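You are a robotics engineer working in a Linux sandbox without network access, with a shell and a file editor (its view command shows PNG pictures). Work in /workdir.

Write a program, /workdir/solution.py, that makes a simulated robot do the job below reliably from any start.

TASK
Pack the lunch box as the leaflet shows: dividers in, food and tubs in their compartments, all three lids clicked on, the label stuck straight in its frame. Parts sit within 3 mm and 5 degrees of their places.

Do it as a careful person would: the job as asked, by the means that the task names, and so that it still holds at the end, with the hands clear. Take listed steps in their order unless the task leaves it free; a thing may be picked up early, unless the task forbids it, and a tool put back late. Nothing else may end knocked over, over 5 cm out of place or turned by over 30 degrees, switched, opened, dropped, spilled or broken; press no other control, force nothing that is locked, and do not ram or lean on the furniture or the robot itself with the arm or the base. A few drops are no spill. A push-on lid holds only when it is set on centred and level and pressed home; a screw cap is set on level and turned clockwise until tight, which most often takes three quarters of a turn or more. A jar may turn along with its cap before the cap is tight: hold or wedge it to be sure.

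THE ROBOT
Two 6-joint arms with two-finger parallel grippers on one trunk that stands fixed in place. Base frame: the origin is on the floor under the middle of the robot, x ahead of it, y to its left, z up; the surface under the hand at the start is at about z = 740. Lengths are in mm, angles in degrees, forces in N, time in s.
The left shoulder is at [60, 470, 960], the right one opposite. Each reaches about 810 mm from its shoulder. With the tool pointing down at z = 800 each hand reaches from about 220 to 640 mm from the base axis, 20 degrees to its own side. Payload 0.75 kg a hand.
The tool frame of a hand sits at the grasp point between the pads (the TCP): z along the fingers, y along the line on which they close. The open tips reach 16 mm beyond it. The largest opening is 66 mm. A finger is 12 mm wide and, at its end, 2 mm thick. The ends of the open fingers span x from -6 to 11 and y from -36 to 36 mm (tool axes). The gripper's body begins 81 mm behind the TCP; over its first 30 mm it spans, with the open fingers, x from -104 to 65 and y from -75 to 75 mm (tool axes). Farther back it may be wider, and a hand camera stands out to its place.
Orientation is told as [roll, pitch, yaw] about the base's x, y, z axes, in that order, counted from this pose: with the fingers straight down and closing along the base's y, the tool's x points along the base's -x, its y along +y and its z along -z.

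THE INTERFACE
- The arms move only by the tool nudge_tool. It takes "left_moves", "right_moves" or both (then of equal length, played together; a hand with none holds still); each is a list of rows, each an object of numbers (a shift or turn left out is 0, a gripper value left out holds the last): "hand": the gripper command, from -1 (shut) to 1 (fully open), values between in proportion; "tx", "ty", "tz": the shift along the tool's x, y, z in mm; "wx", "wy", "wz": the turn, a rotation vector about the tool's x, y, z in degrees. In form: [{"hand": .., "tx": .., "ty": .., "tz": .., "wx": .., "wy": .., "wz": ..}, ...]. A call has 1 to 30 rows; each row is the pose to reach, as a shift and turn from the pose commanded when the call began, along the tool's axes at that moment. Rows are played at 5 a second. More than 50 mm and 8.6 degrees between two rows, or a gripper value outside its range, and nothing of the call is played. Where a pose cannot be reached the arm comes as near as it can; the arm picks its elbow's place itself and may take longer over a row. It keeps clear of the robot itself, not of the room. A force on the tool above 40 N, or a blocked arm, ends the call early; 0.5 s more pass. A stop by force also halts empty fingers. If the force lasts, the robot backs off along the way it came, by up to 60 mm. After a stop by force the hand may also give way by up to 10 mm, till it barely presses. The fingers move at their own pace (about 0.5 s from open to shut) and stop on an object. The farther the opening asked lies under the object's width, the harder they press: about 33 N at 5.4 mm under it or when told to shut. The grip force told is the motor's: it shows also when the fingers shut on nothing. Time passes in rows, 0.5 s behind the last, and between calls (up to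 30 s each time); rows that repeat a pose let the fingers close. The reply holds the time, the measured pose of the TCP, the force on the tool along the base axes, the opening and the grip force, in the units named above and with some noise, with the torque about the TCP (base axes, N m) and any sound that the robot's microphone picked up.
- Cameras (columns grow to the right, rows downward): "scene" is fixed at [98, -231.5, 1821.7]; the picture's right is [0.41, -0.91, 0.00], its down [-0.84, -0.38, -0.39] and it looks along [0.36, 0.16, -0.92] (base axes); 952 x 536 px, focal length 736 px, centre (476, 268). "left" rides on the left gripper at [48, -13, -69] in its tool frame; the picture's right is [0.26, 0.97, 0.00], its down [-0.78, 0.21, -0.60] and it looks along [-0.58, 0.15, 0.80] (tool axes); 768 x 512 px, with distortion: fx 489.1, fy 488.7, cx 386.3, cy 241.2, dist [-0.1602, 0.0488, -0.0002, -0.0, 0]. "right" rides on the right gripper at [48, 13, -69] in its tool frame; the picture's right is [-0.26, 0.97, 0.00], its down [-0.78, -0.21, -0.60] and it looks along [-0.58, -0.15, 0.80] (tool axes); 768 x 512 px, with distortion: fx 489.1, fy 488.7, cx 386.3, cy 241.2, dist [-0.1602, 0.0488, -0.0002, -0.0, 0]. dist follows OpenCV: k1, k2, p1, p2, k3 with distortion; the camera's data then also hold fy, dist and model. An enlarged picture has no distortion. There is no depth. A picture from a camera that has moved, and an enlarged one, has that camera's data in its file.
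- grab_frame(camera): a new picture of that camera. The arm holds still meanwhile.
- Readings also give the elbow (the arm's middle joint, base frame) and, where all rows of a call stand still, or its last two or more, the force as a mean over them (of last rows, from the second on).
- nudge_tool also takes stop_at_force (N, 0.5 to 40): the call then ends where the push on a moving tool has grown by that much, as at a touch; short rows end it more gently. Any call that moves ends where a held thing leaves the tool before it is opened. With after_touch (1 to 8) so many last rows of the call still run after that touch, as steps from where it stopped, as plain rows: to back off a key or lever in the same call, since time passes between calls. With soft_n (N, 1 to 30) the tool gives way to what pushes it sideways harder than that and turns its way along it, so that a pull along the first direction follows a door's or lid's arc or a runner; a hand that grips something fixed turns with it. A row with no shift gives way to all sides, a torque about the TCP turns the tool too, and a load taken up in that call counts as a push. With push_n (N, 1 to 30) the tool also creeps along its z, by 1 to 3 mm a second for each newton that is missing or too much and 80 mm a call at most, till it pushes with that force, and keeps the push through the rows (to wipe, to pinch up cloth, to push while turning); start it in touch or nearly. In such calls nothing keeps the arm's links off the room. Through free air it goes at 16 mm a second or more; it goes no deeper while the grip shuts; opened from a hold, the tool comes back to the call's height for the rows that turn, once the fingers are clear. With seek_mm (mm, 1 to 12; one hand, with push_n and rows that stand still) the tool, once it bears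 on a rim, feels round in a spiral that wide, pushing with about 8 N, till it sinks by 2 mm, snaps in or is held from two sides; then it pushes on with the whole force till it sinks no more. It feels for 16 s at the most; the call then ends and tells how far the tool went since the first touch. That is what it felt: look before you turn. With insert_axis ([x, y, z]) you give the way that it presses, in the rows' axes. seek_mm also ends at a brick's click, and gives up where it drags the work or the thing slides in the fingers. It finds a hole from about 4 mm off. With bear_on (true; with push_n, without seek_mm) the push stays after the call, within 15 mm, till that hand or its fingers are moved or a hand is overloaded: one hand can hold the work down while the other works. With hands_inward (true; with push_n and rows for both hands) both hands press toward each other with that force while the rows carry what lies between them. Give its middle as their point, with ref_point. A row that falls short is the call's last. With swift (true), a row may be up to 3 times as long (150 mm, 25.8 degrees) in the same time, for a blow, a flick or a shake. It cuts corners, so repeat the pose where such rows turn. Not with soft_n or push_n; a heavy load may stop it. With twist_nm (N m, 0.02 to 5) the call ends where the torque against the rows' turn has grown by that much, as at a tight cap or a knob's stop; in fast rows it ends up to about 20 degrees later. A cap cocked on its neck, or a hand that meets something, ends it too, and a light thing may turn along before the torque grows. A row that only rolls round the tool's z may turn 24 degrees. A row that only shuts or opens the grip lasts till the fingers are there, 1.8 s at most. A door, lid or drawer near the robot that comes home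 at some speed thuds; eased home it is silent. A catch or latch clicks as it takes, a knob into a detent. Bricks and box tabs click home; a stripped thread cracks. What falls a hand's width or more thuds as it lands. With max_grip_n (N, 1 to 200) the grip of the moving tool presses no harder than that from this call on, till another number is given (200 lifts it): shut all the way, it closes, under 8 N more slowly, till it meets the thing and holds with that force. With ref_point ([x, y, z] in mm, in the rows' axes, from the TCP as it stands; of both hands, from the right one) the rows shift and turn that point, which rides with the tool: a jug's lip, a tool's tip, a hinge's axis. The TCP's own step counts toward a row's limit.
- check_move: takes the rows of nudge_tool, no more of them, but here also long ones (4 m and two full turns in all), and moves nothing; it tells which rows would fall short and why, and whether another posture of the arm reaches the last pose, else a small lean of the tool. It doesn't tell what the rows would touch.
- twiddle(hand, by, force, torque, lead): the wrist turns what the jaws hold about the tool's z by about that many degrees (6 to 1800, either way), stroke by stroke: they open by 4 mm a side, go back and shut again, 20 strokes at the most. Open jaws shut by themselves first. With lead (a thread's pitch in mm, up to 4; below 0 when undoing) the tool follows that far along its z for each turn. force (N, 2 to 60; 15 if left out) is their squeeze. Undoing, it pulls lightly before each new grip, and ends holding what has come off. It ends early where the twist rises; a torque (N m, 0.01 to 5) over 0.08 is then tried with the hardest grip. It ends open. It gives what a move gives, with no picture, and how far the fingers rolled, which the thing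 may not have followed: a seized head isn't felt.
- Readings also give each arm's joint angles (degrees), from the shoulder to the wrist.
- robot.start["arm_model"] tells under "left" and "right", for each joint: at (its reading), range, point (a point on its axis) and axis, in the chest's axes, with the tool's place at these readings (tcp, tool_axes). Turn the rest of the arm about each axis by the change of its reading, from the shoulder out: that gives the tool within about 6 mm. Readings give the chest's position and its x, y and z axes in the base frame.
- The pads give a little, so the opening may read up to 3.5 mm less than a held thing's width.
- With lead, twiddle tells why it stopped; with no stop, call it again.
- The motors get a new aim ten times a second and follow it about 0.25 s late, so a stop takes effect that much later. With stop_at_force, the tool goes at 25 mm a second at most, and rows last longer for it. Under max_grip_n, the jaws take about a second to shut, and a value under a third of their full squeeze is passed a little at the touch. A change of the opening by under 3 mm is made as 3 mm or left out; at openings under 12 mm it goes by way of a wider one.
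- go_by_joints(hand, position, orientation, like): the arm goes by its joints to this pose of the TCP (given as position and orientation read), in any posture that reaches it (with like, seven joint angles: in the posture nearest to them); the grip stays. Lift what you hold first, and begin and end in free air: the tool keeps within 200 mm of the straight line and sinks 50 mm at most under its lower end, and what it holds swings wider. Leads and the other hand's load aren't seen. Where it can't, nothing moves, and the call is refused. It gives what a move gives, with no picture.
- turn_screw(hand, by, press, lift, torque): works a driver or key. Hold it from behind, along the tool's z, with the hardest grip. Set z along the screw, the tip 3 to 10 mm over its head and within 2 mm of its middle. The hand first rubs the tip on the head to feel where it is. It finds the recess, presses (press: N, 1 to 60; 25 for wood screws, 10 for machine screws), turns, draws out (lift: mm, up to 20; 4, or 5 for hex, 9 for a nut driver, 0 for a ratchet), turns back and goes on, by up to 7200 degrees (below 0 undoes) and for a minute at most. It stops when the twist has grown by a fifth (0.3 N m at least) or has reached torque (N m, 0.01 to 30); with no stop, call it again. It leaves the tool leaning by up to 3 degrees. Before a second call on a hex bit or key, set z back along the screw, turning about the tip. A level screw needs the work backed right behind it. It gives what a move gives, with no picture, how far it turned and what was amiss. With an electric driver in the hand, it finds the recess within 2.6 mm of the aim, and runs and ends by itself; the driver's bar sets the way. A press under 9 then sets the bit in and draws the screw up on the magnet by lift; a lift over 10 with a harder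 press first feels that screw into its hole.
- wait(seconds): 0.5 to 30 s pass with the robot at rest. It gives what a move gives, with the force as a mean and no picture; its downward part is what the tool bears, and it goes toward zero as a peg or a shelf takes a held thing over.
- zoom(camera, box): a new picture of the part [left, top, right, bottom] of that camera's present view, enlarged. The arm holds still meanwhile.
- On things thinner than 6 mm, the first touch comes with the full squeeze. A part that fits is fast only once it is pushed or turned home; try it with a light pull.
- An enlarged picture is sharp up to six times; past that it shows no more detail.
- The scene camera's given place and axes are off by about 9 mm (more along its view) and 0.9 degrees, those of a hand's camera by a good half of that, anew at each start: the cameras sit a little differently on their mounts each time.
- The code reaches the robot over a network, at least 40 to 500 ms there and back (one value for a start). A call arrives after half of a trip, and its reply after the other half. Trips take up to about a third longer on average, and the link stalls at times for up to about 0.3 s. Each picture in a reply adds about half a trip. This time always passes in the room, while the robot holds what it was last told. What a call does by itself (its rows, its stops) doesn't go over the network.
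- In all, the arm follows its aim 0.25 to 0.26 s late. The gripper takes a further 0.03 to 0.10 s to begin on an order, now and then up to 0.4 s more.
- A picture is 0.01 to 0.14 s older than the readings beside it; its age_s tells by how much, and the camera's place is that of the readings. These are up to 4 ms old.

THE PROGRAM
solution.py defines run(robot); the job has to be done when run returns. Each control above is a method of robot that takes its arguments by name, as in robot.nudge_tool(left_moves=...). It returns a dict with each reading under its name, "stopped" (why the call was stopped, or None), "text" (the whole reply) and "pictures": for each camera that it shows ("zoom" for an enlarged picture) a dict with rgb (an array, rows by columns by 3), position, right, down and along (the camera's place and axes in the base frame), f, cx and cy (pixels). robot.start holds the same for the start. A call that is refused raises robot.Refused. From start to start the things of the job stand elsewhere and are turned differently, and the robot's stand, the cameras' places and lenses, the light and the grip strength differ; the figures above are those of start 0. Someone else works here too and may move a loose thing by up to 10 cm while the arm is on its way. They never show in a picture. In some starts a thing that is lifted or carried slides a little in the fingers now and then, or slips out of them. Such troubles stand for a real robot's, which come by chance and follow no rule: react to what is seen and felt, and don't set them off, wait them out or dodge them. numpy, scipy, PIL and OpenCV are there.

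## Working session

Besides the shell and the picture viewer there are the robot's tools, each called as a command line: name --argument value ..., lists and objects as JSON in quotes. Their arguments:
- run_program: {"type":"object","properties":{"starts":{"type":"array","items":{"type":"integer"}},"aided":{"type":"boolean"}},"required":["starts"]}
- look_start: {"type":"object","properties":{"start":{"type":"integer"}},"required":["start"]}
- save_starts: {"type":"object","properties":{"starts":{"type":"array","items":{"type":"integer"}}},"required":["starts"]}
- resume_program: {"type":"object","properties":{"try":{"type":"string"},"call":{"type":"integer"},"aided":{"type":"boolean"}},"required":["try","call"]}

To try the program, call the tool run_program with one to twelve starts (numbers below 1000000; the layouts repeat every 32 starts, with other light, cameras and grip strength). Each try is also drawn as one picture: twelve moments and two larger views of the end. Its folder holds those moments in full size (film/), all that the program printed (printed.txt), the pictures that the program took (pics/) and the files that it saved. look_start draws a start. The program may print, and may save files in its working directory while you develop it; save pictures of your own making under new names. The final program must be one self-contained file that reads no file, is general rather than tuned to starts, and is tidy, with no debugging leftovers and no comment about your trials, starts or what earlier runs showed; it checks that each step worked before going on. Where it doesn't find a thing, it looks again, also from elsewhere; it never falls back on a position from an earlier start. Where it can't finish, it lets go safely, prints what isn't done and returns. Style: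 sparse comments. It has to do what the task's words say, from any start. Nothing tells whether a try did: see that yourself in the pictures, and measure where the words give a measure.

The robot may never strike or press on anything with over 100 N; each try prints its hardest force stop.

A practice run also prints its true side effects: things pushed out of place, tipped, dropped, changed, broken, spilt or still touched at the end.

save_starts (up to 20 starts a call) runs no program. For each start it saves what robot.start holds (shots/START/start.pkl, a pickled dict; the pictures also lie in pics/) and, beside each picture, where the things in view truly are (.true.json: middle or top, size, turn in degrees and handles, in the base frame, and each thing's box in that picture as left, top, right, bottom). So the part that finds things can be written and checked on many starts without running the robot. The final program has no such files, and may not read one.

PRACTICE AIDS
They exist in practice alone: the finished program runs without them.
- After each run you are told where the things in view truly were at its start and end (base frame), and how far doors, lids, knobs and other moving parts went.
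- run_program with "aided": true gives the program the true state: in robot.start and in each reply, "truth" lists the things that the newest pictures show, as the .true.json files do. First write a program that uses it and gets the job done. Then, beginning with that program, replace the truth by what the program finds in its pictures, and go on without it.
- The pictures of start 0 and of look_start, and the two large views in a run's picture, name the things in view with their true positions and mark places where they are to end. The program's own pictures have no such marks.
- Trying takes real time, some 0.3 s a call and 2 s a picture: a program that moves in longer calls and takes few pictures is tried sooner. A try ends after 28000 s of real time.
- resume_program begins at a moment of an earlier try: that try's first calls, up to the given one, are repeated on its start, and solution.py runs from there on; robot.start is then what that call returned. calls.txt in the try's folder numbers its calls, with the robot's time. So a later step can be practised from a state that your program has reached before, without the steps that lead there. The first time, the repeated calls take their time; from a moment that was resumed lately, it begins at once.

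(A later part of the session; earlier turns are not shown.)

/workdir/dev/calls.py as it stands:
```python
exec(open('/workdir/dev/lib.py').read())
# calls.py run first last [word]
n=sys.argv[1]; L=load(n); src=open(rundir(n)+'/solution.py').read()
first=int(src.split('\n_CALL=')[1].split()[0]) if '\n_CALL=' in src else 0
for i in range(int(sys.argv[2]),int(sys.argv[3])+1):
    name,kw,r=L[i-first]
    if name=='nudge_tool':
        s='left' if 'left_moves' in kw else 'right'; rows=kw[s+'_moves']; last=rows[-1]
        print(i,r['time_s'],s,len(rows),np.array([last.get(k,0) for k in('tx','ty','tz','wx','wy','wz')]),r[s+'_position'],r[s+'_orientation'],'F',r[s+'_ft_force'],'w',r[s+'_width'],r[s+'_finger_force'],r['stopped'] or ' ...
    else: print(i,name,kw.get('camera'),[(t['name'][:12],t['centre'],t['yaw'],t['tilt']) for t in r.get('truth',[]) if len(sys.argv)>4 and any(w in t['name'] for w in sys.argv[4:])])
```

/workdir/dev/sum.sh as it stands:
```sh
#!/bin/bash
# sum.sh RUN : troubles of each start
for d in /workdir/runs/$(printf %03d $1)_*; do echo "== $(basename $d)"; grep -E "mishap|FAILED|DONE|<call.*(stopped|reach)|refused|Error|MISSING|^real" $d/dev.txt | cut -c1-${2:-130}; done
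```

run_program --starts '[29,20,1,0,4,7,10,11,13,18,19,21]' --aided true

```text
start 29: the program ran to its end; ended at 1433 s after 757 calls; force stops 0; side effects: none; picture: runs/045_start29/film.png
truly, at the start (base frame, mm): cream lunch box middle [358.0, -126.0, 765.0], turned -90.0 degrees; long divider middle [599.0, -224.0, 766.0], turned -85.0 degrees; short divider middle [529.0, -230.0, 766.0], turned -85.0 degrees; short divider middle [564.0, -227.0, 766.0], turned -85.0 degrees; small croquette middle [353.0, 287.0, 759.0], turned -88.0 degrees; glazed rib middle [356.0, 187.0, 758.0], turned -88.0 degrees; rice roll slice middle [359.0, 92.0, 755.0], turned -88.0 degrees; rice roll slice middle [283.0, 89.0, 755.0], turned -88.0 degrees; chicken bite middle [275.0, 289.0, 758.0], turned -88.0 degrees; chicken bite middle [277.0, 222.0, 758.0], turned -88.0 degrees; chicken bite middle [279.0, 155.0, 758.0], turned -88.0 degrees; radish tub middle [545.0, 1.0, 755.0], turned 113.0 degrees; sauce tub middle [708.0, 229.0, 755.0], turned 126.0 degrees; lunch box label middle [561.0, -462.0, 815.0], turned -66.0 degrees; round tub lid middle [616.0, 262.0, 745.0], turned 107.0 degrees; round tub lid middle [483.0, 132.0, 745.0], turned 56.0 degrees
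truly, at the end (base frame, mm): cream lunch box middle [351.0, -122.0, 765.0], turned -90.0 degrees; long divider middle [352.0, -122.0, 764.0], turned -90.0 degrees; short divider middle [351.0, -163.0, 764.0], turned 0.0 degrees; short divider middle [352.0, -82.0, 764.0], turned 0.0 degrees; small croquette middle [396.0, -44.0, 759.0], turned -90.0 degrees; glazed rib middle [395.0, -122.0, 758.0], turned -90.0 degrees; rice roll slice middle [328.0, -42.0, 755.0], turned -99.0 degrees; rice roll slice middle [289.0, -42.0, 755.0], turned -84.0 degrees; chicken bite middle [412.0, -225.0, 758.0], turned 32.0 degrees; chicken bite middle [376.0, -203.0, 758.0], turned -97.0 degrees; chicken bite middle [413.0, -183.0, 758.0], turned -148.0 degrees; radish tub middle [310.0, -122.0, 759.0], turned 127.0 degrees; sauce tub middle [309.0, -202.0, 759.0], turned 35.0 degrees; lunch box label middle [352.0, -122.0, 793.0], turned -91.0 degrees; round tub lid middle [309.0, -202.0, 773.0], turned 61.0 degrees; round tub lid middle [310.0, -122.0, 773.0], turned 25.0 degrees

start 20: the program ran to its end; ended at 1710 s after 813 calls; force stops 0; side effects: none; picture: runs/045_start20/film.png
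truly, at the start (base frame, mm): cream lunch box middle [344.0, -178.0, 765.0], turned -100.0 degrees; long divider middle [591.0, -179.0, 766.0], turned -82.0 degrees; short divider middle [521.0, -189.0, 766.0], turned -82.0 degrees; short divider middle [556.0, -184.0, 766.0], turned -82.0 degrees; small croquette middle [355.0, 248.0, 759.0], turned -82.0 degrees; glazed rib middle [369.0, 149.0, 758.0], turned -82.0 degrees; rice roll slice middle [382.0, 55.0, 755.0], turned -82.0 degrees; rice roll slice middle [307.0, 44.0, 755.0], turned -82.0 degrees; chicken bite middle [277.0, 242.0, 758.0], turned -82.0 degrees; chicken bite middle [287.0, 175.0, 758.0], turned -82.0 degrees; chicken bite middle [296.0, 109.0, 758.0], turned -82.0 degrees; radish tub middle [510.0, -39.0, 755.0], turned 23.0 degrees; sauce tub middle [555.0, 74.0, 755.0], turned -92.0 degrees; lunch box label middle [505.0, -399.0, 815.0], turned -82.0 degrees; round tub lid middle [660.0, 151.0, 745.0], turned -148.0 degrees; round tub lid middle [493.0, 201.0, 745.0], turned -170.0 degrees
truly, at the end (base frame, mm): cream lunch box middle [341.0, -171.0, 765.0], turned -101.0 degrees; long divider middle [341.0, -171.0, 764.0], turned -101.0 degrees; short divider middle [334.0, -211.0, 764.0], turned -11.0 degrees; short divider middle [349.0, -132.0, 764.0], turned -11.0 degrees; small croquette middle [399.0, -100.0, 759.0], turned -100.0 degrees; glazed rib middle [383.0, -180.0, 758.0], turned -101.0 degrees; rice roll slice middle [334.0, -89.0, 755.0], turned -110.0 degrees; rice roll slice middle [293.0, -81.0, 755.0], turned -92.0 degrees; chicken bite middle [392.0, -241.0, 758.0], turned -109.0 degrees; chicken bite middle [351.0, -254.0, 758.0], turned -105.0 degrees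; chicken bite middle [385.0, -282.0, 758.0], turned -122.0 degrees; radish tub middle [299.0, -163.0, 759.0], turned 25.0 degrees; sauce tub middle [284.0, -243.0, 759.0], turned -135.0 degrees; lunch box label middle [340.0, -171.0, 793.0], turned -100.0 degrees; round tub lid middle [299.0, -163.0, 773.0], turned 176.0 degrees; round tub lid middle [284.0, -243.0, 773.0], turned 134.0 degrees

start 1: the program ran to its end; ended at 1509 s after 779 calls; force stops 0; side effects: none; picture: runs/045_start1/film.png
truly, at the start (base frame, mm): cream lunch box middle [331.0, -161.0, 765.0], turned -104.0 degrees; long divider middle [563.0, -192.0, 766.0], turned -79.0 degrees; short divider middle [494.0, -206.0, 766.0], turned -79.0 degrees; short divider middle [529.0, -199.0, 766.0], turned -79.0 degrees; small croquette middle [302.0, 250.0, 759.0], turned -90.0 degrees; glazed rib middle [303.0, 150.0, 758.0], turned -90.0 degrees; rice roll slice middle [304.0, 54.0, 755.0], turned -90.0 degrees; rice roll slice middle [228.0, 54.0, 755.0], turned -90.0 degrees; chicken bite middle [225.0, 253.0, 758.0], turned -90.0 degrees; chicken bite middle [225.0, 186.0, 758.0], turned -90.0 degrees; chicken bite middle [225.0, 119.0, 758.0], turned -90.0 degrees; radish tub middle [399.0, 78.0, 755.0], turned 167.0 degrees; sauce tub middle [495.0, 86.0, 755.0], turned -13.0 degrees; lunch box label middle [494.0, -418.0, 815.0], turned -94.0 degrees; round tub lid middle [534.0, -22.0, 745.0], turned 98.0 degrees; round tub lid middle [498.0, 228.0, 745.0], turned -130.0 degrees
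truly, at the end (base frame, mm): cream lunch box middle [329.0, -165.0, 765.0], turned -104.0 degrees; long divider middle [329.0, -165.0, 764.0], turned -104.0 degrees; short divider middle [319.0, -204.0, 764.0], turned -14.0 degrees; short divider middle [339.0, -126.0, 764.0], turned -15.0 degrees; small croquette middle [390.0, -98.0, 759.0], turned -105.0 degrees; glazed rib middle [371.0, -175.0, 758.0], turned -104.0 degrees; rice roll slice middle [326.0, -82.0, 755.0], turned -96.0 degrees; rice roll slice middle [289.0, -73.0, 755.0], turned -104.0 degrees; chicken bite middle [334.0, -251.0, 758.0], turned -89.0 degrees; chicken bite middle [375.0, -240.0, 758.0], turned -44.0 degrees; chicken bite middle [364.0, -278.0, 758.0], turned -34.0 degrees; radish tub middle [288.0, -155.0, 759.0], turned 138.0 degrees; sauce tub middle [267.0, -232.0, 759.0], turned -72.0 degrees; lunch box label middle [331.0, -164.0, 793.0], turned -104.0 degrees; round tub lid middle [288.0, -155.0, 773.0], turned 99.0 degrees; round tub lid middle [267.0, -232.0, 773.0], turned -174.0 degrees

start 0: the program ran to its end; ended at 291 s after 86 calls; force stops 0; side effects: none; picture: runs/045_start0/film.png
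truly, at the start (base frame, mm): cream lunch box middle [429.0, -148.0, 765.0], turned -93.0 degrees; long divider middle [673.0, -144.0, 766.0], turned -76.0 degrees; short divider middle [605.0, -161.0, 766.0], turned -76.0 degrees; short divider middle [639.0, -153.0, 766.0], turned -76.0 degrees; small croquette middle [427.0, 293.0, 759.0], turned -94.0 degrees; glazed rib middle [419.0, 194.0, 758.0], turned -94.0 degrees; rice roll slice middle [412.0, 99.0, 755.0], turned -94.0 degrees; rice roll slice middle [336.0, 105.0, 755.0], turned -94.0 degrees; chicken bite middle [350.0, 304.0, 758.0], turned -94.0 degrees; chicken bite middle [345.0, 237.0, 758.0], turned -94.0 degrees; chicken bite middle [339.0, 170.0, 758.0], turned -94.0 degrees; radish tub middle [718.0, 197.0, 755.0], turned 111.0 degrees; sauce tub middle [574.0, 187.0, 755.0], turned 140.0 degrees; lunch box label middle [577.0, -442.0, 815.0], turned -83.0 degrees; round tub lid middle [609.0, 66.0, 745.0], turned 114.0 degrees; round tub lid middle [578.0, 283.0, 745.0], turned -166.0 degrees
truly, at the end (base frame, mm): cream lunch box middle [429.0, -148.0, 765.0], turned -93.0 degrees; long divider middle [637.0, -135.0, 770.0], turned -76.0 degrees; short divider middle [624.0, -155.0, 766.0], turned -76.0 degrees; short divider middle [662.0, -148.0, 766.0], turned -76.0 degrees; small croquette middle [427.0, 293.0, 759.0], turned -94.0 degrees; glazed rib middle [419.0, 194.0, 758.0], turned -94.0 degrees; rice roll slice middle [412.0, 99.0, 755.0], turned -94.0 degrees; rice roll slice middle [336.0, 105.0, 755.0], turned -94.0 degrees; chicken bite middle [350.0, 304.0, 758.0], turned -94.0 degrees; chicken bite middle [345.0, 237.0, 758.0], turned -94.0 degrees; chicken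 bite middle [339.0, 170.0, 758.0], turned -94.0 degrees; radish tub middle [718.0, 197.0, 755.0], turned 111.0 degrees; sauce tub middle [574.0, 187.0, 755.0], turned 140.0 degrees; lunch box label middle [577.0, -442.0, 815.0], turned -83.0 degrees; round tub lid middle [609.0, 66.0, 745.0], turned 114.0 degrees; round tub lid middle [578.0, 283.0, 745.0], turned -166.0 degrees

start 4: the program ran to its end; ended at 1704 s after 993 calls; force stops 0; side effects: none; picture: runs/045_start4/film.png
truly, at the start (base frame, mm): cream lunch box middle [316.0, -143.0, 765.0], turned -82.0 degrees; long divider middle [538.0, -154.0, 766.0], turned -100.0 degrees; short divider middle [470.0, -141.0, 766.0], turned -100.0 degrees; short divider middle [504.0, -147.0, 766.0], turned -100.0 degrees; small croquette middle [317.0, 264.0, 759.0], turned -92.0 degrees; glazed rib middle [315.0, 164.0, 758.0], turned -92.0 degrees; rice roll slice middle [311.0, 69.0, 755.0], turned -92.0 degrees; rice roll slice middle [235.0, 71.0, 755.0], turned -92.0 degrees; chicken bite middle [240.0, 271.0, 758.0], turned -92.0 degrees; chicken bite middle [238.0, 204.0, 758.0], turned -92.0 degrees; chicken bite middle [236.0, 137.0, 758.0], turned -92.0 degrees; radish tub middle [460.0, 238.0, 755.0], turned -2.0 degrees; sauce tub middle [415.0, 39.0, 755.0], turned -176.0 degrees; lunch box label middle [455.0, -418.0, 815.0], turned -97.0 degrees; round tub lid middle [500.0, 58.0, 745.0], turned -180.0 degrees; round tub lid middle [572.0, 284.0, 745.0], turned 103.0 degrees
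truly, at the end (base frame, mm): cream lunch box middle [320.0, -134.0, 765.0], turned -85.0 degrees; long divider middle [320.0, -133.0, 764.0], turned -85.0 degrees; short divider middle [317.0, -93.0, 764.0], turned -175.0 degrees; short divider middle [324.0, -174.0, 764.0], turned -175.0 degrees; small croquette middle [356.0, -50.0, 759.0], turned -84.0 degrees; glazed rib middle [363.0, -130.0, 758.0], turned -84.0 degrees; rice roll slice middle [291.0, -55.0, 755.0], turned -112.0 degrees; rice roll slice middle [250.0, -60.0, 755.0], turned -85.0 degrees; chicken bite middle [353.0, -212.0, 758.0], turned 177.0 degrees; chicken bite middle [389.0, -230.0, 758.0], turned -135.0 degrees; chicken bite middle [388.0, -188.0, 758.0], turned -176.0 degrees; radish tub middle [278.0, -137.0, 759.0], turned -41.0 degrees; sauce tub middle [283.0, -217.0, 759.0], turned -111.0 degrees; lunch box label middle [320.0, -134.0, 793.0], turned -85.0 degrees; round tub lid middle [278.0, -137.0, 773.0], turned 155.0 degrees; round tub lid middle [283.0, -217.0, 773.0], turned 63.0 degrees

start 7: the program ran to its end; ended at 1300 s after 707 calls; force stops 0; side effects: none; picture: runs/045_start7/film.png
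truly, at the start (base frame, mm): cream lunch box middle [362.0, -85.0, 765.0], turned -103.0 degrees; long divider middle [627.0, -139.0, 766.0], turned -77.0 degrees; short divider middle [559.0, -156.0, 766.0], turned -77.0 degrees; short divider middle [593.0, -148.0, 766.0], turned -77.0 degrees; small croquette middle [349.0, 328.0, 759.0], turned -90.0 degrees; glazed rib middle [350.0, 228.0, 758.0], turned -90.0 degrees; rice roll slice middle [350.0, 133.0, 755.0], turned -90.0 degrees; rice roll slice middle [274.0, 132.0, 755.0], turned -90.0 degrees; chicken bite middle [271.0, 332.0, 758.0], turned -90.0 degrees; chicken bite middle [271.0, 265.0, 758.0], turned -90.0 degrees; chicken bite middle [272.0, 198.0, 758.0], turned -90.0 degrees; radish tub middle [543.0, 24.0, 755.0], turned 165.0 degrees; sauce tub middle [470.0, 97.0, 755.0], turned 90.0 degrees; lunch box label middle [596.0, -443.0, 815.0], turned -76.0 degrees; round tub lid middle [610.0, 113.0, 745.0], turned 3.0 degrees; round tub lid middle [680.0, 216.0, 745.0], turned 85.0 degrees
truly, at the end (base frame, mm): cream lunch box middle [358.0, -77.0, 765.0], turned -104.0 degrees; long divider middle [357.0, -77.0, 764.0], turned -104.0 degrees; short divider middle [348.0, -116.0, 764.0], turned -14.0 degrees; short divider middle [368.0, -38.0, 764.0], turned -14.0 degrees; small croquette middle [420.0, -10.0, 759.0], turned -105.0 degrees; glazed rib middle [398.0, -88.0, 758.0], turned -103.0 degrees; rice roll slice middle [355.0, 6.0, 755.0], turned -103.0 degrees; rice roll slice middle [317.0, 15.0, 755.0], turned -95.0 degrees; chicken bite middle [403.0, -150.0, 758.0], turned -29.0 degrees; chicken bite middle [393.0, -189.0, 758.0], turned -28.0 degrees; chicken bite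 middle [361.0, -161.0, 758.0], turned -132.0 degrees; radish tub middle [317.0, -66.0, 759.0], turned 150.0 degrees; sauce tub middle [296.0, -145.0, 759.0], turned 60.0 degrees; lunch box label middle [357.0, -79.0, 793.0], turned -104.0 degrees; round tub lid middle [296.0, -145.0, 773.0], turned -39.0 degrees; round tub lid middle [317.0, -66.0, 773.0], turned 26.0 degrees

start 10: the program ran to its end; ended at 1146 s after 577 calls; force stops 0; side effects: none; picture: runs/045_start10/film.png
truly, at the start (base frame, mm): cream lunch box middle [297.0, -54.0, 765.0], turned -83.0 degrees; long divider middle [521.0, -130.0, 766.0], turned -97.0 degrees; short divider middle [452.0, -121.0, 766.0], turned -97.0 degrees; short divider middle [487.0, -125.0, 766.0], turned -97.0 degrees; small croquette middle [313.0, 365.0, 759.0], turned -88.0 degrees; glazed rib middle [316.0, 265.0, 758.0], turned -88.0 degrees; rice roll slice middle [318.0, 170.0, 755.0], turned -88.0 degrees; rice roll slice middle [242.0, 168.0, 755.0], turned -88.0 degrees; chicken bite middle [235.0, 368.0, 758.0], turned -88.0 degrees; chicken bite middle [237.0, 301.0, 758.0], turned -88.0 degrees; chicken bite middle [238.0, 234.0, 758.0], turned -88.0 degrees; radish tub middle [427.0, 193.0, 755.0], turned 32.0 degrees; sauce tub middle [471.0, 50.0, 755.0], turned 55.0 degrees; lunch box label middle [473.0, -381.0, 815.0], turned -68.0 degrees; round tub lid middle [558.0, 363.0, 745.0], turned 56.0 degrees; round tub lid middle [612.0, 258.0, 745.0], turned 60.0 degrees
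truly, at the end (base frame, mm): cream lunch box middle [293.0, -55.0, 765.0], turned -83.0 degrees; long divider middle [292.0, -55.0, 764.0], turned -83.0 degrees; short divider middle [298.0, -96.0, 764.0], turned -173.0 degrees; short divider middle [288.0, -15.0, 764.0], turned -173.0 degrees; small croquette middle [326.0, 28.0, 759.0], turned -83.0 degrees; glazed rib middle [336.0, -49.0, 758.0], turned -84.0 degrees; rice roll slice middle [261.0, 21.0, 755.0], turned -92.0 degrees; rice roll slice middle [222.0, 17.0, 755.0], turned -112.0 degrees; chicken bite middle [360.0, -111.0, 758.0], turned -126.0 degrees; chicken bite middle [330.0, -132.0, 758.0], turned -67.0 degrees; chicken bite middle [365.0, -147.0, 758.0], turned -52.0 degrees; radish tub middle [251.0, -59.0, 759.0], turned -6.0 degrees; sauce tub middle [260.0, -140.0, 759.0], turned 33.0 degrees; lunch box label middle [293.0, -55.0, 793.0], turned -83.0 degrees; round tub lid middle [260.0, -140.0, 773.0], turned -13.0 degrees; round tub lid middle [251.0, -59.0, 773.0], turned 6.0 degrees

start 11: the program ran to its end; ended at 1343 s after 668 calls; force stops 0; side effects: none; picture: runs/045_start11/film.png
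truly, at the start (base frame, mm): cream lunch box middle [419.0, -227.0, 765.0], turned 104.0 degrees; long divider middle [663.0, -173.0, 766.0], turned -86.0 degrees; short divider middle [594.0, -179.0, 766.0], turned -86.0 degrees; short divider middle [628.0, -176.0, 766.0], turned -86.0 degrees; small croquette middle [399.0, 226.0, 759.0], turned -89.0 degrees; glazed rib middle [401.0, 126.0, 758.0], turned -89.0 degrees; rice roll slice middle [402.0, 31.0, 755.0], turned -89.0 degrees; rice roll slice middle [326.0, 30.0, 755.0], turned -89.0 degrees; chicken bite middle [322.0, 229.0, 758.0], turned -89.0 degrees; chicken bite middle [322.0, 162.0, 758.0], turned -89.0 degrees; chicken bite middle [323.0, 95.0, 758.0], turned -89.0 degrees; radish tub middle [560.0, 102.0, 755.0], turned -74.0 degrees; sauce tub middle [526.0, -31.0, 755.0], turned 1.0 degrees; lunch box label middle [609.0, -417.0, 815.0], turned -89.0 degrees; round tub lid middle [654.0, 102.0, 745.0], turned -85.0 degrees; round tub lid middle [608.0, 235.0, 745.0], turned -36.0 degrees
truly, at the end (base frame, mm): cream lunch box middle [410.0, -225.0, 765.0], turned 104.0 degrees; long divider middle [411.0, -225.0, 764.0], turned -76.0 degrees; short divider middle [421.0, -264.0, 764.0], turned 14.0 degrees; short divider middle [401.0, -185.0, 764.0], turned 14.0 degrees; small croquette middle [434.0, -135.0, 759.0], turned -76.0 degrees; glazed rib middle [452.0, -215.0, 758.0], turned -76.0 degrees; rice roll slice middle [329.0, -164.0, 755.0], turned -105.0 degrees; rice roll slice middle [368.0, -153.0, 755.0], turned -105.0 degrees; chicken bite middle [495.0, -307.0, 758.0], turned -152.0 degrees; chicken bite middle [454.0, -297.0, 758.0], turned -134.0 degrees; chicken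 bite middle [484.0, -270.0, 758.0], turned -120.0 degrees; radish tub middle [368.0, -236.0, 759.0], turned -120.0 degrees; sauce tub middle [387.0, -313.0, 759.0], turned -14.0 degrees; lunch box label middle [411.0, -226.0, 793.0], turned -76.0 degrees; round tub lid middle [368.0, -236.0, 773.0], turned -147.0 degrees; round tub lid middle [387.0, -313.0, 773.0], turned -113.0 degrees

start 13: the program ran to its end; ended at 371 s after 169 calls; force stops 0; side effects: lb short2 on the floor; picture: runs/045_start13/film.png
truly, at the start (base frame, mm): cream lunch box middle [301.0, -120.0, 765.0], turned -101.0 degrees; long divider middle [571.0, -221.0, 766.0], turned -101.0 degrees; short divider middle [502.0, -207.0, 766.0], turned -101.0 degrees; short divider middle [536.0, -214.0, 766.0], turned -101.0 degrees; small croquette middle [306.0, 319.0, 759.0], turned -83.0 degrees; glazed rib middle [318.0, 220.0, 758.0], turned -83.0 degrees; rice roll slice middle [329.0, 126.0, 755.0], turned -83.0 degrees; rice roll slice middle [254.0, 117.0, 755.0], turned -83.0 degrees; chicken bite middle [228.0, 314.0, 758.0], turned -83.0 degrees; chicken bite middle [236.0, 248.0, 758.0], turned -83.0 degrees; chicken bite middle [244.0, 181.0, 758.0], turned -83.0 degrees; radish tub middle [540.0, 58.0, 755.0], turned -78.0 degrees; sauce tub middle [656.0, 165.0, 755.0], turned 135.0 degrees; lunch box label middle [529.0, -416.0, 815.0], turned -112.0 degrees; round tub lid middle [443.0, 373.0, 745.0], turned 81.0 degrees; round tub lid middle [494.0, 222.0, 745.0], turned -2.0 degrees
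truly, at the end (base frame, mm): cream lunch box middle [367.0, -201.0, 772.0], turned -105.0 degrees; long divider middle [368.0, -201.0, 771.0], turned -105.0 degrees; short divider middle [378.0, -162.0, 769.0], turned -15.0 degrees; short divider middle [-25.0, -623.0, 1.0], turned -115.0 degrees; small croquette middle [306.0, 319.0, 759.0], turned -83.0 degrees; glazed rib middle [318.0, 220.0, 758.0], turned -83.0 degrees; rice roll slice middle [329.0, 126.0, 755.0], turned -83.0 degrees; rice roll slice middle [254.0, 117.0, 755.0], turned -83.0 degrees; chicken bite middle [228.0, 314.0, 758.0], turned -83.0 degrees; chicken bite middle [236.0, 248.0, 758.0], turned -83.0 degrees; chicken bite middle [244.0, 181.0, 758.0], turned -83.0 degrees; radish tub middle [540.0, 58.0, 755.0], turned -78.0 degrees; sauce tub middle [656.0, 165.0, 755.0], turned 135.0 degrees; lunch box label middle [529.0, -416.0, 815.0], turned -112.0 degrees; round tub lid middle [443.0, 373.0, 745.0], turned 81.0 degrees; round tub lid middle [494.0, 222.0, 745.0], turned -2.0 degrees

start 18: the program ran to its end; ended at 1368 s after 762 calls; force stops 0; side effects: none; picture: runs/045_start18/film.png
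truly, at the start (base frame, mm): cream lunch box middle [456.0, -185.0, 765.0], turned -89.0 degrees; long divider middle [674.0, -223.0, 766.0], turned -94.0 degrees; short divider middle [604.0, -218.0, 766.0], turned -94.0 degrees; short divider middle [639.0, -221.0, 766.0], turned -94.0 degrees; small croquette middle [403.0, 230.0, 759.0], turned -91.0 degrees; glazed rib middle [403.0, 130.0, 758.0], turned -91.0 degrees; rice roll slice middle [401.0, 35.0, 755.0], turned -91.0 degrees; rice roll slice middle [325.0, 36.0, 755.0], turned -91.0 degrees; chicken bite middle [326.0, 235.0, 758.0], turned -91.0 degrees; chicken bite middle [325.0, 168.0, 758.0], turned -91.0 degrees; chicken bite middle [324.0, 101.0, 758.0], turned -91.0 degrees; radish tub middle [523.0, -4.0, 755.0], turned 65.0 degrees; sauce tub middle [581.0, 90.0, 755.0], turned 64.0 degrees; lunch box label middle [601.0, -449.0, 815.0], turned -91.0 degrees; round tub lid middle [631.0, -43.0, 745.0], turned -2.0 degrees; round tub lid middle [647.0, 285.0, 745.0], turned -33.0 degrees
truly, at the end (base frame, mm): cream lunch box middle [449.0, -189.0, 765.0], turned -89.0 degrees; long divider middle [449.0, -189.0, 764.0], turned -89.0 degrees; short divider middle [450.0, -229.0, 764.0], turned 1.0 degrees; short divider middle [448.0, -148.0, 764.0], turned -179.0 degrees; small croquette middle [491.0, -108.0, 759.0], turned -89.0 degrees; glazed rib middle [492.0, -188.0, 758.0], turned -89.0 degrees; rice roll slice middle [424.0, -108.0, 755.0], turned -121.0 degrees; rice roll slice middle [385.0, -109.0, 755.0], turned -102.0 degrees; chicken bite middle [510.0, -286.0, 758.0], turned -141.0 degrees; chicken bite middle [475.0, -268.0, 758.0], turned -136.0 degrees; chicken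 bite middle [510.0, -249.0, 758.0], turned -135.0 degrees; radish tub middle [406.0, -189.0, 759.0], turned 50.0 degrees; sauce tub middle [407.0, -268.0, 759.0], turned 3.0 degrees; lunch box label middle [448.0, -186.0, 793.0], turned -89.0 degrees; round tub lid middle [406.0, -189.0, 773.0], turned 28.0 degrees; round tub lid middle [407.0, -268.0, 773.0], turned -79.0 degrees

start 19: the program ran to its end; ended at 1631 s after 806 calls; force stops 0; side effects: none; picture: runs/045_start19/film.png
truly, at the start (base frame, mm): cream lunch box middle [345.0, -5.0, 765.0], turned 90.0 degrees; long divider middle [565.0, 4.0, 766.0], turned -90.0 degrees; short divider middle [495.0, 4.0, 766.0], turned -90.0 degrees; short divider middle [530.0, 4.0, 766.0], turned -90.0 degrees; small croquette middle [315.0, 397.0, 759.0], turned -83.0 degrees; glazed rib middle [327.0, 297.0, 758.0], turned -83.0 degrees; rice roll slice middle [338.0, 203.0, 755.0], turned -83.0 degrees; rice roll slice middle [263.0, 194.0, 755.0], turned -83.0 degrees; chicken bite middle [237.0, 392.0, 758.0], turned -83.0 degrees; chicken bite middle [245.0, 325.0, 758.0], turned -83.0 degrees; chicken bite middle [253.0, 259.0, 758.0], turned -83.0 degrees; radish tub middle [520.0, 464.0, 755.0], turned 89.0 degrees; sauce tub middle [440.0, 283.0, 755.0], turned -99.0 degrees; lunch box label middle [467.0, -235.0, 815.0], turned -75.0 degrees; round tub lid middle [526.0, 183.0, 745.0], turned 85.0 degrees; round tub lid middle [695.0, 310.0, 745.0], turned 130.0 degrees
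truly, at the end (base frame, mm): cream lunch box middle [288.0, -15.0, 765.0], turned 80.0 degrees; long divider middle [288.0, -15.0, 764.0], turned -100.0 degrees; short divider middle [281.0, -54.0, 764.0], turned -10.0 degrees; short divider middle [295.0, 25.0, 764.0], turned -10.0 degrees; small croquette middle [346.0, 56.0, 759.0], turned -101.0 degrees; glazed rib middle [331.0, -23.0, 758.0], turned -101.0 degrees; rice roll slice middle [279.0, 68.0, 755.0], turned -109.0 degrees; rice roll slice middle [240.0, 74.0, 755.0], turned -93.0 degrees; chicken bite middle [330.0, -123.0, 758.0], turned 103.0 degrees; chicken bite middle [299.0, -98.0, 758.0], turned -100.0 degrees; chicken bite middle [337.0, -84.0, 758.0], turned 178.0 degrees; radish tub middle [246.0, -6.0, 759.0], turned 18.0 degrees; sauce tub middle [232.0, -86.0, 759.0], turned -144.0 degrees; lunch box label middle [287.0, -16.0, 793.0], turned -100.0 degrees; round tub lid middle [232.0, -86.0, 773.0], turned 43.0 degrees; round tub lid middle [246.0, -6.0, 773.0], turned 22.0 degrees

start 21: the program ran to its end; ended at 1431 s after 897 calls; force stops 6, the hardest at 42 N; side effects: none; picture: runs/045_start21/film.png
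truly, at the start (base frame, mm): cream lunch box middle [371.0, -240.0, 765.0], turned -174.0 degrees; long divider middle [615.0, -265.0, 766.0], turned -91.0 degrees; short divider middle [545.0, -264.0, 766.0], turned -91.0 degrees; short divider middle [580.0, -265.0, 766.0], turned -91.0 degrees; small croquette middle [340.0, 223.0, 759.0], turned -87.0 degrees; glazed rib middle [346.0, 124.0, 758.0], turned -87.0 degrees; rice roll slice middle [351.0, 28.0, 755.0], turned -87.0 degrees; rice roll slice middle [276.0, 24.0, 755.0], turned -87.0 degrees; chicken bite middle [262.0, 223.0, 758.0], turned -87.0 degrees; chicken bite middle [266.0, 156.0, 758.0], turned -87.0 degrees; chicken bite middle [270.0, 89.0, 758.0], turned -87.0 degrees; radish tub middle [468.0, -76.0, 755.0], turned 165.0 degrees; sauce tub middle [525.0, 219.0, 755.0], turned -106.0 degrees; lunch box label middle [578.0, -523.0, 815.0], turned -122.0 degrees; round tub lid middle [595.0, -12.0, 745.0], turned -165.0 degrees; round tub lid middle [605.0, 97.0, 745.0], turned -150.0 degrees
truly, at the end (base frame, mm): cream lunch box middle [320.0, -234.0, 765.0], turned -164.0 degrees; long divider middle [320.0, -233.0, 764.0], turned 16.0 degrees; short divider middle [359.0, -223.0, 764.0], turned -74.0 degrees; short divider middle [281.0, -245.0, 764.0], turned -74.0 degrees; small croquette middle [232.0, -213.0, 759.0], turned 14.0 degrees; glazed rib middle [308.0, -192.0, 758.0], turned 15.0 degrees; rice roll slice middle [250.0, -276.0, 755.0], turned -101.0 degrees; rice roll slice middle [261.0, -314.0, 755.0], turned -132.0 degrees; chicken bite middle [392.0, -188.0, 758.0], turned -155.0 degrees; chicken bite middle [361.0, -159.0, 758.0], turned -57.0 degrees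; chicken bite middle [400.0, -146.0, 758.0], turned -100.0 degrees; radish tub middle [332.0, -276.0, 759.0], turned 150.0 degrees; sauce tub middle [409.0, -254.0, 759.0], turned -151.0 degrees; lunch box label middle [578.0, -523.0, 815.0], turned -122.0 degrees; round tub lid middle [332.0, -276.0, 773.0], turned 180.0 degrees; round tub lid middle [409.0, -254.0, 773.0], turned 180.0 degrees
```

```bash
cd /workdir; dev/sum.sh 45 150; python3 dev/score.py 45
```

```text
== 045_start0
   <call 76 t=207.8> stopped in row 12 (right hand): the held thing left the tool; the commanded pose is now the measured one []
[76]    mishap the right hand was stopped on its way
[76]    mishap the right hand was stopped on its way
FAILED the long divider isn't to be found
real 498 s, cpu 112 s, sim 291.2
== 045_start1
[201]    mishap the rib isn't where it was
DONE
real 2033 s, cpu 167 s, sim 1508.2
== 045_start10
DONE
real 1681 s, cpu 177 s, sim 1145.2
== 045_start11
DONE
real 1773 s, cpu 121 s, sim 1342.7
== 045_start13
[140]    mishap the right hand met something on its way down
[151]    mishap the right hand met something on its way down
FAILED the box isn't to be found
   <call 165 t=362.6> stopped in row 24 (right hand): the force on the tool changed by as much as was asked; the commanded pose now lies on the row's 
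real 711 s, cpu 82 s, sim 370.8
== 045_start18
DONE
real 1860 s, cpu 122 s, sim 1367.3
== 045_start19
[468]    mishap the box has moved
   <call 515 t=1082.4> stopped in row 12 (right hand): the held thing left the tool; the commanded pose is now the measured one []
[515]    mishap the right hand was stopped on its way
[515]    mishap the right hand was stopped on its way
DONE
real 2504 s, cpu 376 s, sim 1630.4
== 045_start20
[174]    mishap the croquette isn't where it was
DONE
real 2337 s, cpu 235 s, sim 1709.7
== 045_start21
[110]    mishap the box has moved
   <call 121 t=239.1> stopped in row 5 (right hand): the force on the tool passed its limit at 40 N (the readings are from after the stop); the comman
   <call 662 t=1122.0> stopped in row 3 (right hand): the force on the tool passed its limit at 42 N (the readings are from after the stop); the comma
[668]    mishap the big lid isn't where it was
   <call 726 t=1216.0> stopped in row 3 (right hand): the force on the tool passed its limit at 41 N (the readings are from after the stop); the comma
   <call 780 t=1283.7> stopped in row 3 (right hand): the force on the tool passed its limit at 42 N (the readings are from after the stop); the comma
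   <call 840 t=1357.2> stopped in row 3 (right hand): the force on the tool passed its limit at 41 N (the readings are from after the stop); the comma
   <call 894 t=1425.3> stopped in row 3 (right hand): the force on the tool passed its limit at 40 N (the readings are from after the stop); the comma
FAILED the big lid doesn't click on
real 1977 s, cpu 136 s, sim 1431.0
== 045_start29
[355]    mishap the chicken bite isn't where it was
DONE
real 1964 s, cpu 198 s, sim 1432.4
== 045_start4
[528]    mishap the right hand met something on its way down
[537]    mishap the right hand met something on its way down
[579]    mishap the right hand met something on its way down
[587]    mishap the right hand met something on its way down
[595]    mishap the right hand met something on its way down
[603]    mishap the right hand met something on its way down
[638]    mishap the right hand met something on its way down
DONE
real 2371 s, cpu 194 s, sim 1703.3
== 045_start7
[184]    mishap the rib isn't where it was
DONE
real 1877 s, cpu 189 s, sim 1300.3
045_start0 not done
045_start1 landings 1 15 ['label 2.2(-1.5,1.7) a0 t0 z793']
045_start10 landings 1 15 ['bite 3.3(2.7,-1.8) a0 t0 z758', 'bite 2.4(0.4,2.3) a0 t0 z758', 'label 0.0(0.0,0.0) a0 t0 z793']
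045_start11 landings 1 15 ['croquette 2.6(-1.5,2.1) a0 t0 z759', 'label 1.4(1.2,0.7) a0 t0 z793']
045_start13 not done
045_start18 landings 1 15 ['bite 2.9(-2.0,-2.2) a0 t0 z758', 'label 3.2(-3.0,-0.9) a0 t0 z793']
045_start19 landings 2 15 ['bite 2.0(-1.6,-1.3) a0 t0 z758', 'label 1.4(1.2,-0.8) a0 t0 z793']
045_start20 landings 3 15 ['bite 2.8(-2.0,1.9) a0 t0 z758', 'bite 2.9(0.6,2.9) a0 t0 z758', 'label 1.0(0.2,-1.0) a1 t0 z793']
045_start21 not done
045_start29 landings 1 15 ['croquette 2.8(2.0,2.0) a0 t0 z759', 'bite 3.0(3.0,-0.5) a0 t0 z758', 'label 1.0(0.0,1.0) a-1 t0 z793']
045_start4 landings 2 15 ['label 0.0(0.0,0.0) a0 t0 z793']
045_start7 landings 1 15 ['label 2.2(2.2,-0.5) a0 t0 z793']
```

```bash
cd /workdir && cat dev/ev.sh dev/see.py; dev/ev.sh 045_start0 60 90 "zzz" 220; python3 dev/calls.py 045_start0 64 86 divider | cut -c1-260
```

```text
#!/bin/bash
# ev.sh run first last [drop] : the log between two calls without routine lines
awk -v a=$2 -v b=$3 '{ if (match($0,/^\[[0-9]+\]/)) n=substr($0,2,RLENGTH-2)+0; if (n>=a && n<=b) print }' /workdir/runs/$1/dev.txt | grep -v -E "${4:-sight|traced|lies| way | came }" | cut -c1-${5:-190}
exec(open('/workdir/dev/lib.py').read())
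# see.py run scale cols call...
V=views(sys.argv[1]); calls=[int(a) for a in sys.argv[4:]] or list(V)
print(list(V))
save('v/a.png',sheet([overlay(V[k]) for k in calls],int(sys.argv[3]),float(sys.argv[2]),calls))
[60]       traced croquette [431.89 287.01 744.  ] -95.2 fit 1.00 vis 1.00 like 0.91 [([427.0, 293.0, 759.0], -94.0, 0)]
[60]       traced rib [423.09 187.98 744.  ] -94.9 fit 0.82 vis 1.00 like 0.87 [([419.0, 194.0, 758.0], -94.0, 0)]
[60]       traced chicken bite [354.67 298.63 744.  ] 0.0 fit 1.00 vis 1.00 like 0.88 [([350.0, 304.0, 758.0], -94.0, 0)]
[60]       traced chicken bite [342.25 165.57 744.  ] 0.0 fit 1.00 vis 1.00 like 0.89 [([339.0, 170.0, 758.0], -94.0, 0)]
[60]       traced chicken bite [348.54 232.06 744.  ] -0.0 fit 1.00 vis 1.00 like 0.78 [([345.0, 237.0, 758.0], -94.0, 0)]
[60]       traced rice roll [338.49 100.82 744.  ] -0.0 fit 1.00 vis 1.00 like 0.53 [([336.0, 105.0, 755.0], -94.0, 0)]
[60]       traced rice roll [414.17  93.76 744.  ] -0.0 fit 1.00 vis 1.00 like 0.43 [([412.0, 99.0, 755.0], -94.0, 0)]
[61]       traced sauce tub [577.54 179.07 740.  ] -0.0 fit 1.00 vis 1.00 like 0.98 [([574.0, 187.0, 755.0], 140.0, 0)]
[61]       traced radish tub [721.51 187.69 740.  ] -0.0 fit 0.71 vis 1.00 like 0.93 [([718.0, 197.0, 755.0], 111.0, 0)]
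[61]       traced [-2.25  0.    3.  ] 0.67 of 1.00
[62]       traced [-1.5  0.   3. ] 0.58 of 1.00
[63]       traced label [ 572.69 -449.31  815.5 ] -83.6 fit 1.00 vis 1.00 like 0.83 [([577.0, -442.0, 815.0], -83.0, 0)]
[63]       traced big lid [ 403.55 -486.11  740.  ] -112.7 fit 1.00 vis 1.00 like 1.00 [([577.0, -442.0, 815.0], -83.0, 0)]
== checkpoint 65 t 182.7
[66]       traced long divider [ 672.18 -153.4   746.  ] -76.9 fit 0.96 vis 1.00 like 0.91 [([673.0, -144.0, 766.0], -76.0, 0)]
[66]       traced short divider [ 638.12 -161.13  746.  ] -77.0 fit 1.00 vis 1.00 like 0.89 [([639.0, -153.0, 766.0], -76.0, 0)]
[66]       traced short divider [ 604.02 -169.04  746.  ] -77.0 fit 1.00 vis 1.00 like 0.75 [([605.0, -161.0, 766.0], -76.0, 0)]
[66] long divider right boxed cost 33.9 lean 26 [ 427.74 -153.19  744.  ] [ 23.74  65.73  36.16   6.13  51.41 -81.26] [ 35.19  33.11  98.76  10.22  40.82 -55.58]
[67]       way [ -1.23  -0.21 -10.84  -0.42   1.13   0.41]
[68]       came [-1.97  1.17 -6.96 -0.43  0.6   0.47]
[69]    spot [0.48 0.11 0.02]
[73]       lower [ 1.34  0.09  0.61  0.3  -0.2  -0.  ] [-6.4 -2.7  2.2]
[75]    grip [ 3.46  1.25  6.97  0.42 -0.68  0.12] width 3.6 force 32.8
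   <call 76 t=207.8> stopped in row 12 (right hand): the held thing left the tool; the commanded pose is now the measured one []
[76]       way [17.15 -0.48  6.69  0.43 -2.03  1.03]
[76]    mishap the right hand was stopped on its way
[76]    mishap the right hand was stopped on its way
[78]       sight box [ 427.73 -153.36  740.  ] -94.0 score 1 fit 1.00 vis 1.00 [([429.0, -148.0, 765.0], -93.0, 0)]
== checkpoint 78 t 214.5
[79]       traced long divider [ 611.65 -129.69  746.  ] -77.3 fit 0.49 vis 1.00 like 0.70 [([637.0, -135.0, 770.0], -76.0, 63)]
[79]       traced long divider [ 615.61 -147.27  746.  ] -77.2 fit 0.48 vis 1.00 like 0.69 [([624.0, -155.0, 766.0], -76.0, 8)]
[80]       traced long divider [ 615.92 -148.34  746.  ] -77.3 fit 0.48 vis 1.00 like 0.69 [([624.0, -155.0, 766.0], -76.0, 8)]
[80]       traced long divider [ 611.67 -129.42  746.  ] -77.4 fit 0.47 vis 1.00 like 0.71 [([637.0, -135.0, 770.0], -76.0, 63)]
[83]       traced long divider [ 611.65 -129.73  746.  ] -77.3 fit 0.49 vis 1.00 like 0.70 [([637.0, -135.0, 770.0], -76.0, 63)]
[83]       traced long divider [ 615.93 -148.7   746.  ] -77.2 fit 0.49 vis 1.00 like 0.72 [([624.0, -155.0, 766.0], -76.0, 8)]
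[84]       traced long divider [ 615.87 -148.22  746.  ] -77.3 fit 0.48 vis 1.00 like 0.71 [([624.0, -155.0, 766.0], -76.0, 8)]
[84]       traced long divider [ 611.67 -129.47  746.  ] -77.4 fit 0.47 vis 1.00 like 0.73 [([637.0, -135.0, 770.0], -76.0, 63)]
FAILED the long divider isn't to be found
Traceback (most recent call last):
  File "solution.py", line 2337, in run
    c.pack(contents)
    ~~~~~~^^^^^^^^^^
  File "solution.py", line 1981, in pack
    self.fetch(thing)
    ~~~~~~~~~~^^^^^^^
  File "solution.py", line 1930, in fetch
    self.find(thing)
    ~~~~~~~~~^^^^^^^
  File "solution.py", line 1519, in find
    raise Failed("the %s isn't to be found" % thing.kind.name)
<run_path>.Failed: the long divider isn't to be found
real 498 s, cpu 112 s, sim 291.2
64 179.7 right 11 [ 50.81 147.26  -4.45   1.08  -1.18 -39.77] [278.4, -530.1, 1066.4] [0.5, 0.2, -15.5] F [-1.1, -1.1, -4.1] w 65.9 0.0  
65 182.7 left 11 [  51.37 -149.74   -6.82   -0.89   -1.38   39.96] [276.9, 529.0, 1066.3] [-0.8, 0.4, 15.2] F [0.1, 1.2, -2.8] w 65.9 0.0  
66 zoom scene [('long divider', [673.0, -144.0, 766.0], -76.0, 0), ('short divide', [605.0, -161.0, 766.0], -76.0, 0), ('short divide', [639.0, -153.0, 766.0], -76.0, 0)]
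67 192.2 right 25 [-284.7   298.51  150.33    0.7   -22.38  -89.87] [632.2, -320.1, 917.8] [-14.8, -13.0, 77.1] F [-9.9, -2.5, -1.0] w 36.0 0.0  
68 195.0 right 10 [-90.36  29.77 129.3    3.75  -5.72 -26.44] [666.3, -202.6, 814.4] [-24.8, -9.5, 104.9] F [-0.3, -0.1, 1.6] w 36.0 0.1  
69 grab_frame right [('long divider', [673.0, -144.0, 766.0], -76.0, 0), ('short divide', [605.0, -161.0, 766.0], -76.0, 0), ('short divide', [639.0, -153.0, 766.0], -76.0, 0)]
70 196.5 right 1 [ 1.31 -5.87 -5.99  0.6   0.2   0.09] [667.5, -203.5, 817.9] [-24.8, -8.9, 105.1] F [-11.8, -4.5, 1.0] w 36.0 0.0  
71 197.8 right 1 [0. 0. 0. 0. 0. 0.] [669.0, -203.5, 817.2] [-25.2, -9.0, 104.9] F [4.8, 1.9, -0.1] w 16.9 0.1  
72 199.3 right 3 [-16.39  -0.19   7.16   0.33  -0.34   0.68] [667.3, -188.4, 812.8] [-24.9, -9.3, 104.2] F [-8.6, -4.6, 1.2] w 16.9 0.0  
73 201.1 right 5 [-2.23 -0.5  28.64  0.49 -0.67 -0.5 ] [678.9, -180.2, 790.3] [-25.8, -10.1, 104.6] F [-6.4, -2.7, 2.2] w 16.9 0.0  
74 202.2 right 1 [ 2.58 -5.84 -6.31  0.74  0.    0.55] [680.1, -179.6, 795.2] [-26.0, -10.1, 104.7] F [-7.8, -3.6, 0.7] w 16.9 0.1  
75 203.9 right 1 [0. 0. 0. 0. 0. 0.] [681.0, -179.0, 796.7] [-26.3, -10.1, 104.8] F [-4.1, -2.2, 2.5] w 3.6 32.8  
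76 207.8 right 14 [ -64.98   71.58 -100.41  -10.63    0.35   11.12] [579.8, -158.7, 861.3] [-14.7, -13.3, 95.3] F [3.7, 3.4, -0.2] w 0.0 25.6 stopped in row 12 (right hand): the held thing left the tool; the commanded pose is now the measured one 
77 214.5 right 29 [ 284.82  254.53 -355.23    3.02   23.03  108.  ] [277.9, -529.5, 1066.2] [1.1, -0.3, -15.0] F [3.3, -1.6, 2.8] w 0.0 26.2  
78 zoom scene [('long divider', [637.0, -135.0, 770.0], -76.0, 63), ('short divide', [624.0, -155.0, 766.0], -76.0, 8), ('short divide', [662.0, -148.0, 766.0], -76.0, 8)]
79 zoom scene [('long divider', [637.0, -135.0, 770.0], -76.0, 63), ('short divide', [624.0, -155.0, 766.0], -76.0, 8), ('short divide', [662.0, -148.0, 766.0], -76.0, 8)]
80 zoom scene [('long divider', [637.0, -135.0, 770.0], -76.0, 63), ('short divide', [624.0, -155.0, 766.0], -76.0, 8), ('short divide', [662.0, -148.0, 766.0], -76.0, 8)]
81 250.1 right 10 [  48.26 -146.56   -2.8     0.49    0.05   40.  ] [189.5, -656.8, 1064.2] [0.9, 0.8, -55.2] F [-0.3, 3.8, -2.5] w 0.0 25.8  
82 252.9 left 10 [ 50.84 149.8    1.32  -0.64   0.34 -40.61] [190.1, 657.5, 1063.5] [-0.6, 0.9, 55.3] F [-1.8, -3.7, -2.9] w 65.9 0.0  
83 zoom scene [('long divider', [637.0, -135.0, 770.0], -76.0, 63), ('short divide', [624.0, -155.0, 766.0], -76.0, 8), ('short divide', [662.0, -148.0, 766.0], -76.0, 8)]
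84 zoom scene [('long divider', [637.0, -135.0, 770.0], -76.0, 63), ('short divide', [624.0, -155.0, 766.0], -76.0, 8), ('short divide', [662.0, -148.0, 766.0], -76.0, 8)]
85 288.2 right 11 [ 57.3  147.95  -3.57   0.38  -1.08 -40.7 ] [277.7, -528.5, 1069.2] [-0.1, -0.2, -15.1] F [-0.9, -0.5, -3.0] w 0.0 25.6  
86 291.2 left 11 [  59.33 -148.27   -4.69   -0.1    -1.03   40.86] [280.5, 528.4, 1070.5] [0.2, -0.6, 15.2] F [4.0, 1.7, 2.9] w 65.9 0.1  
```

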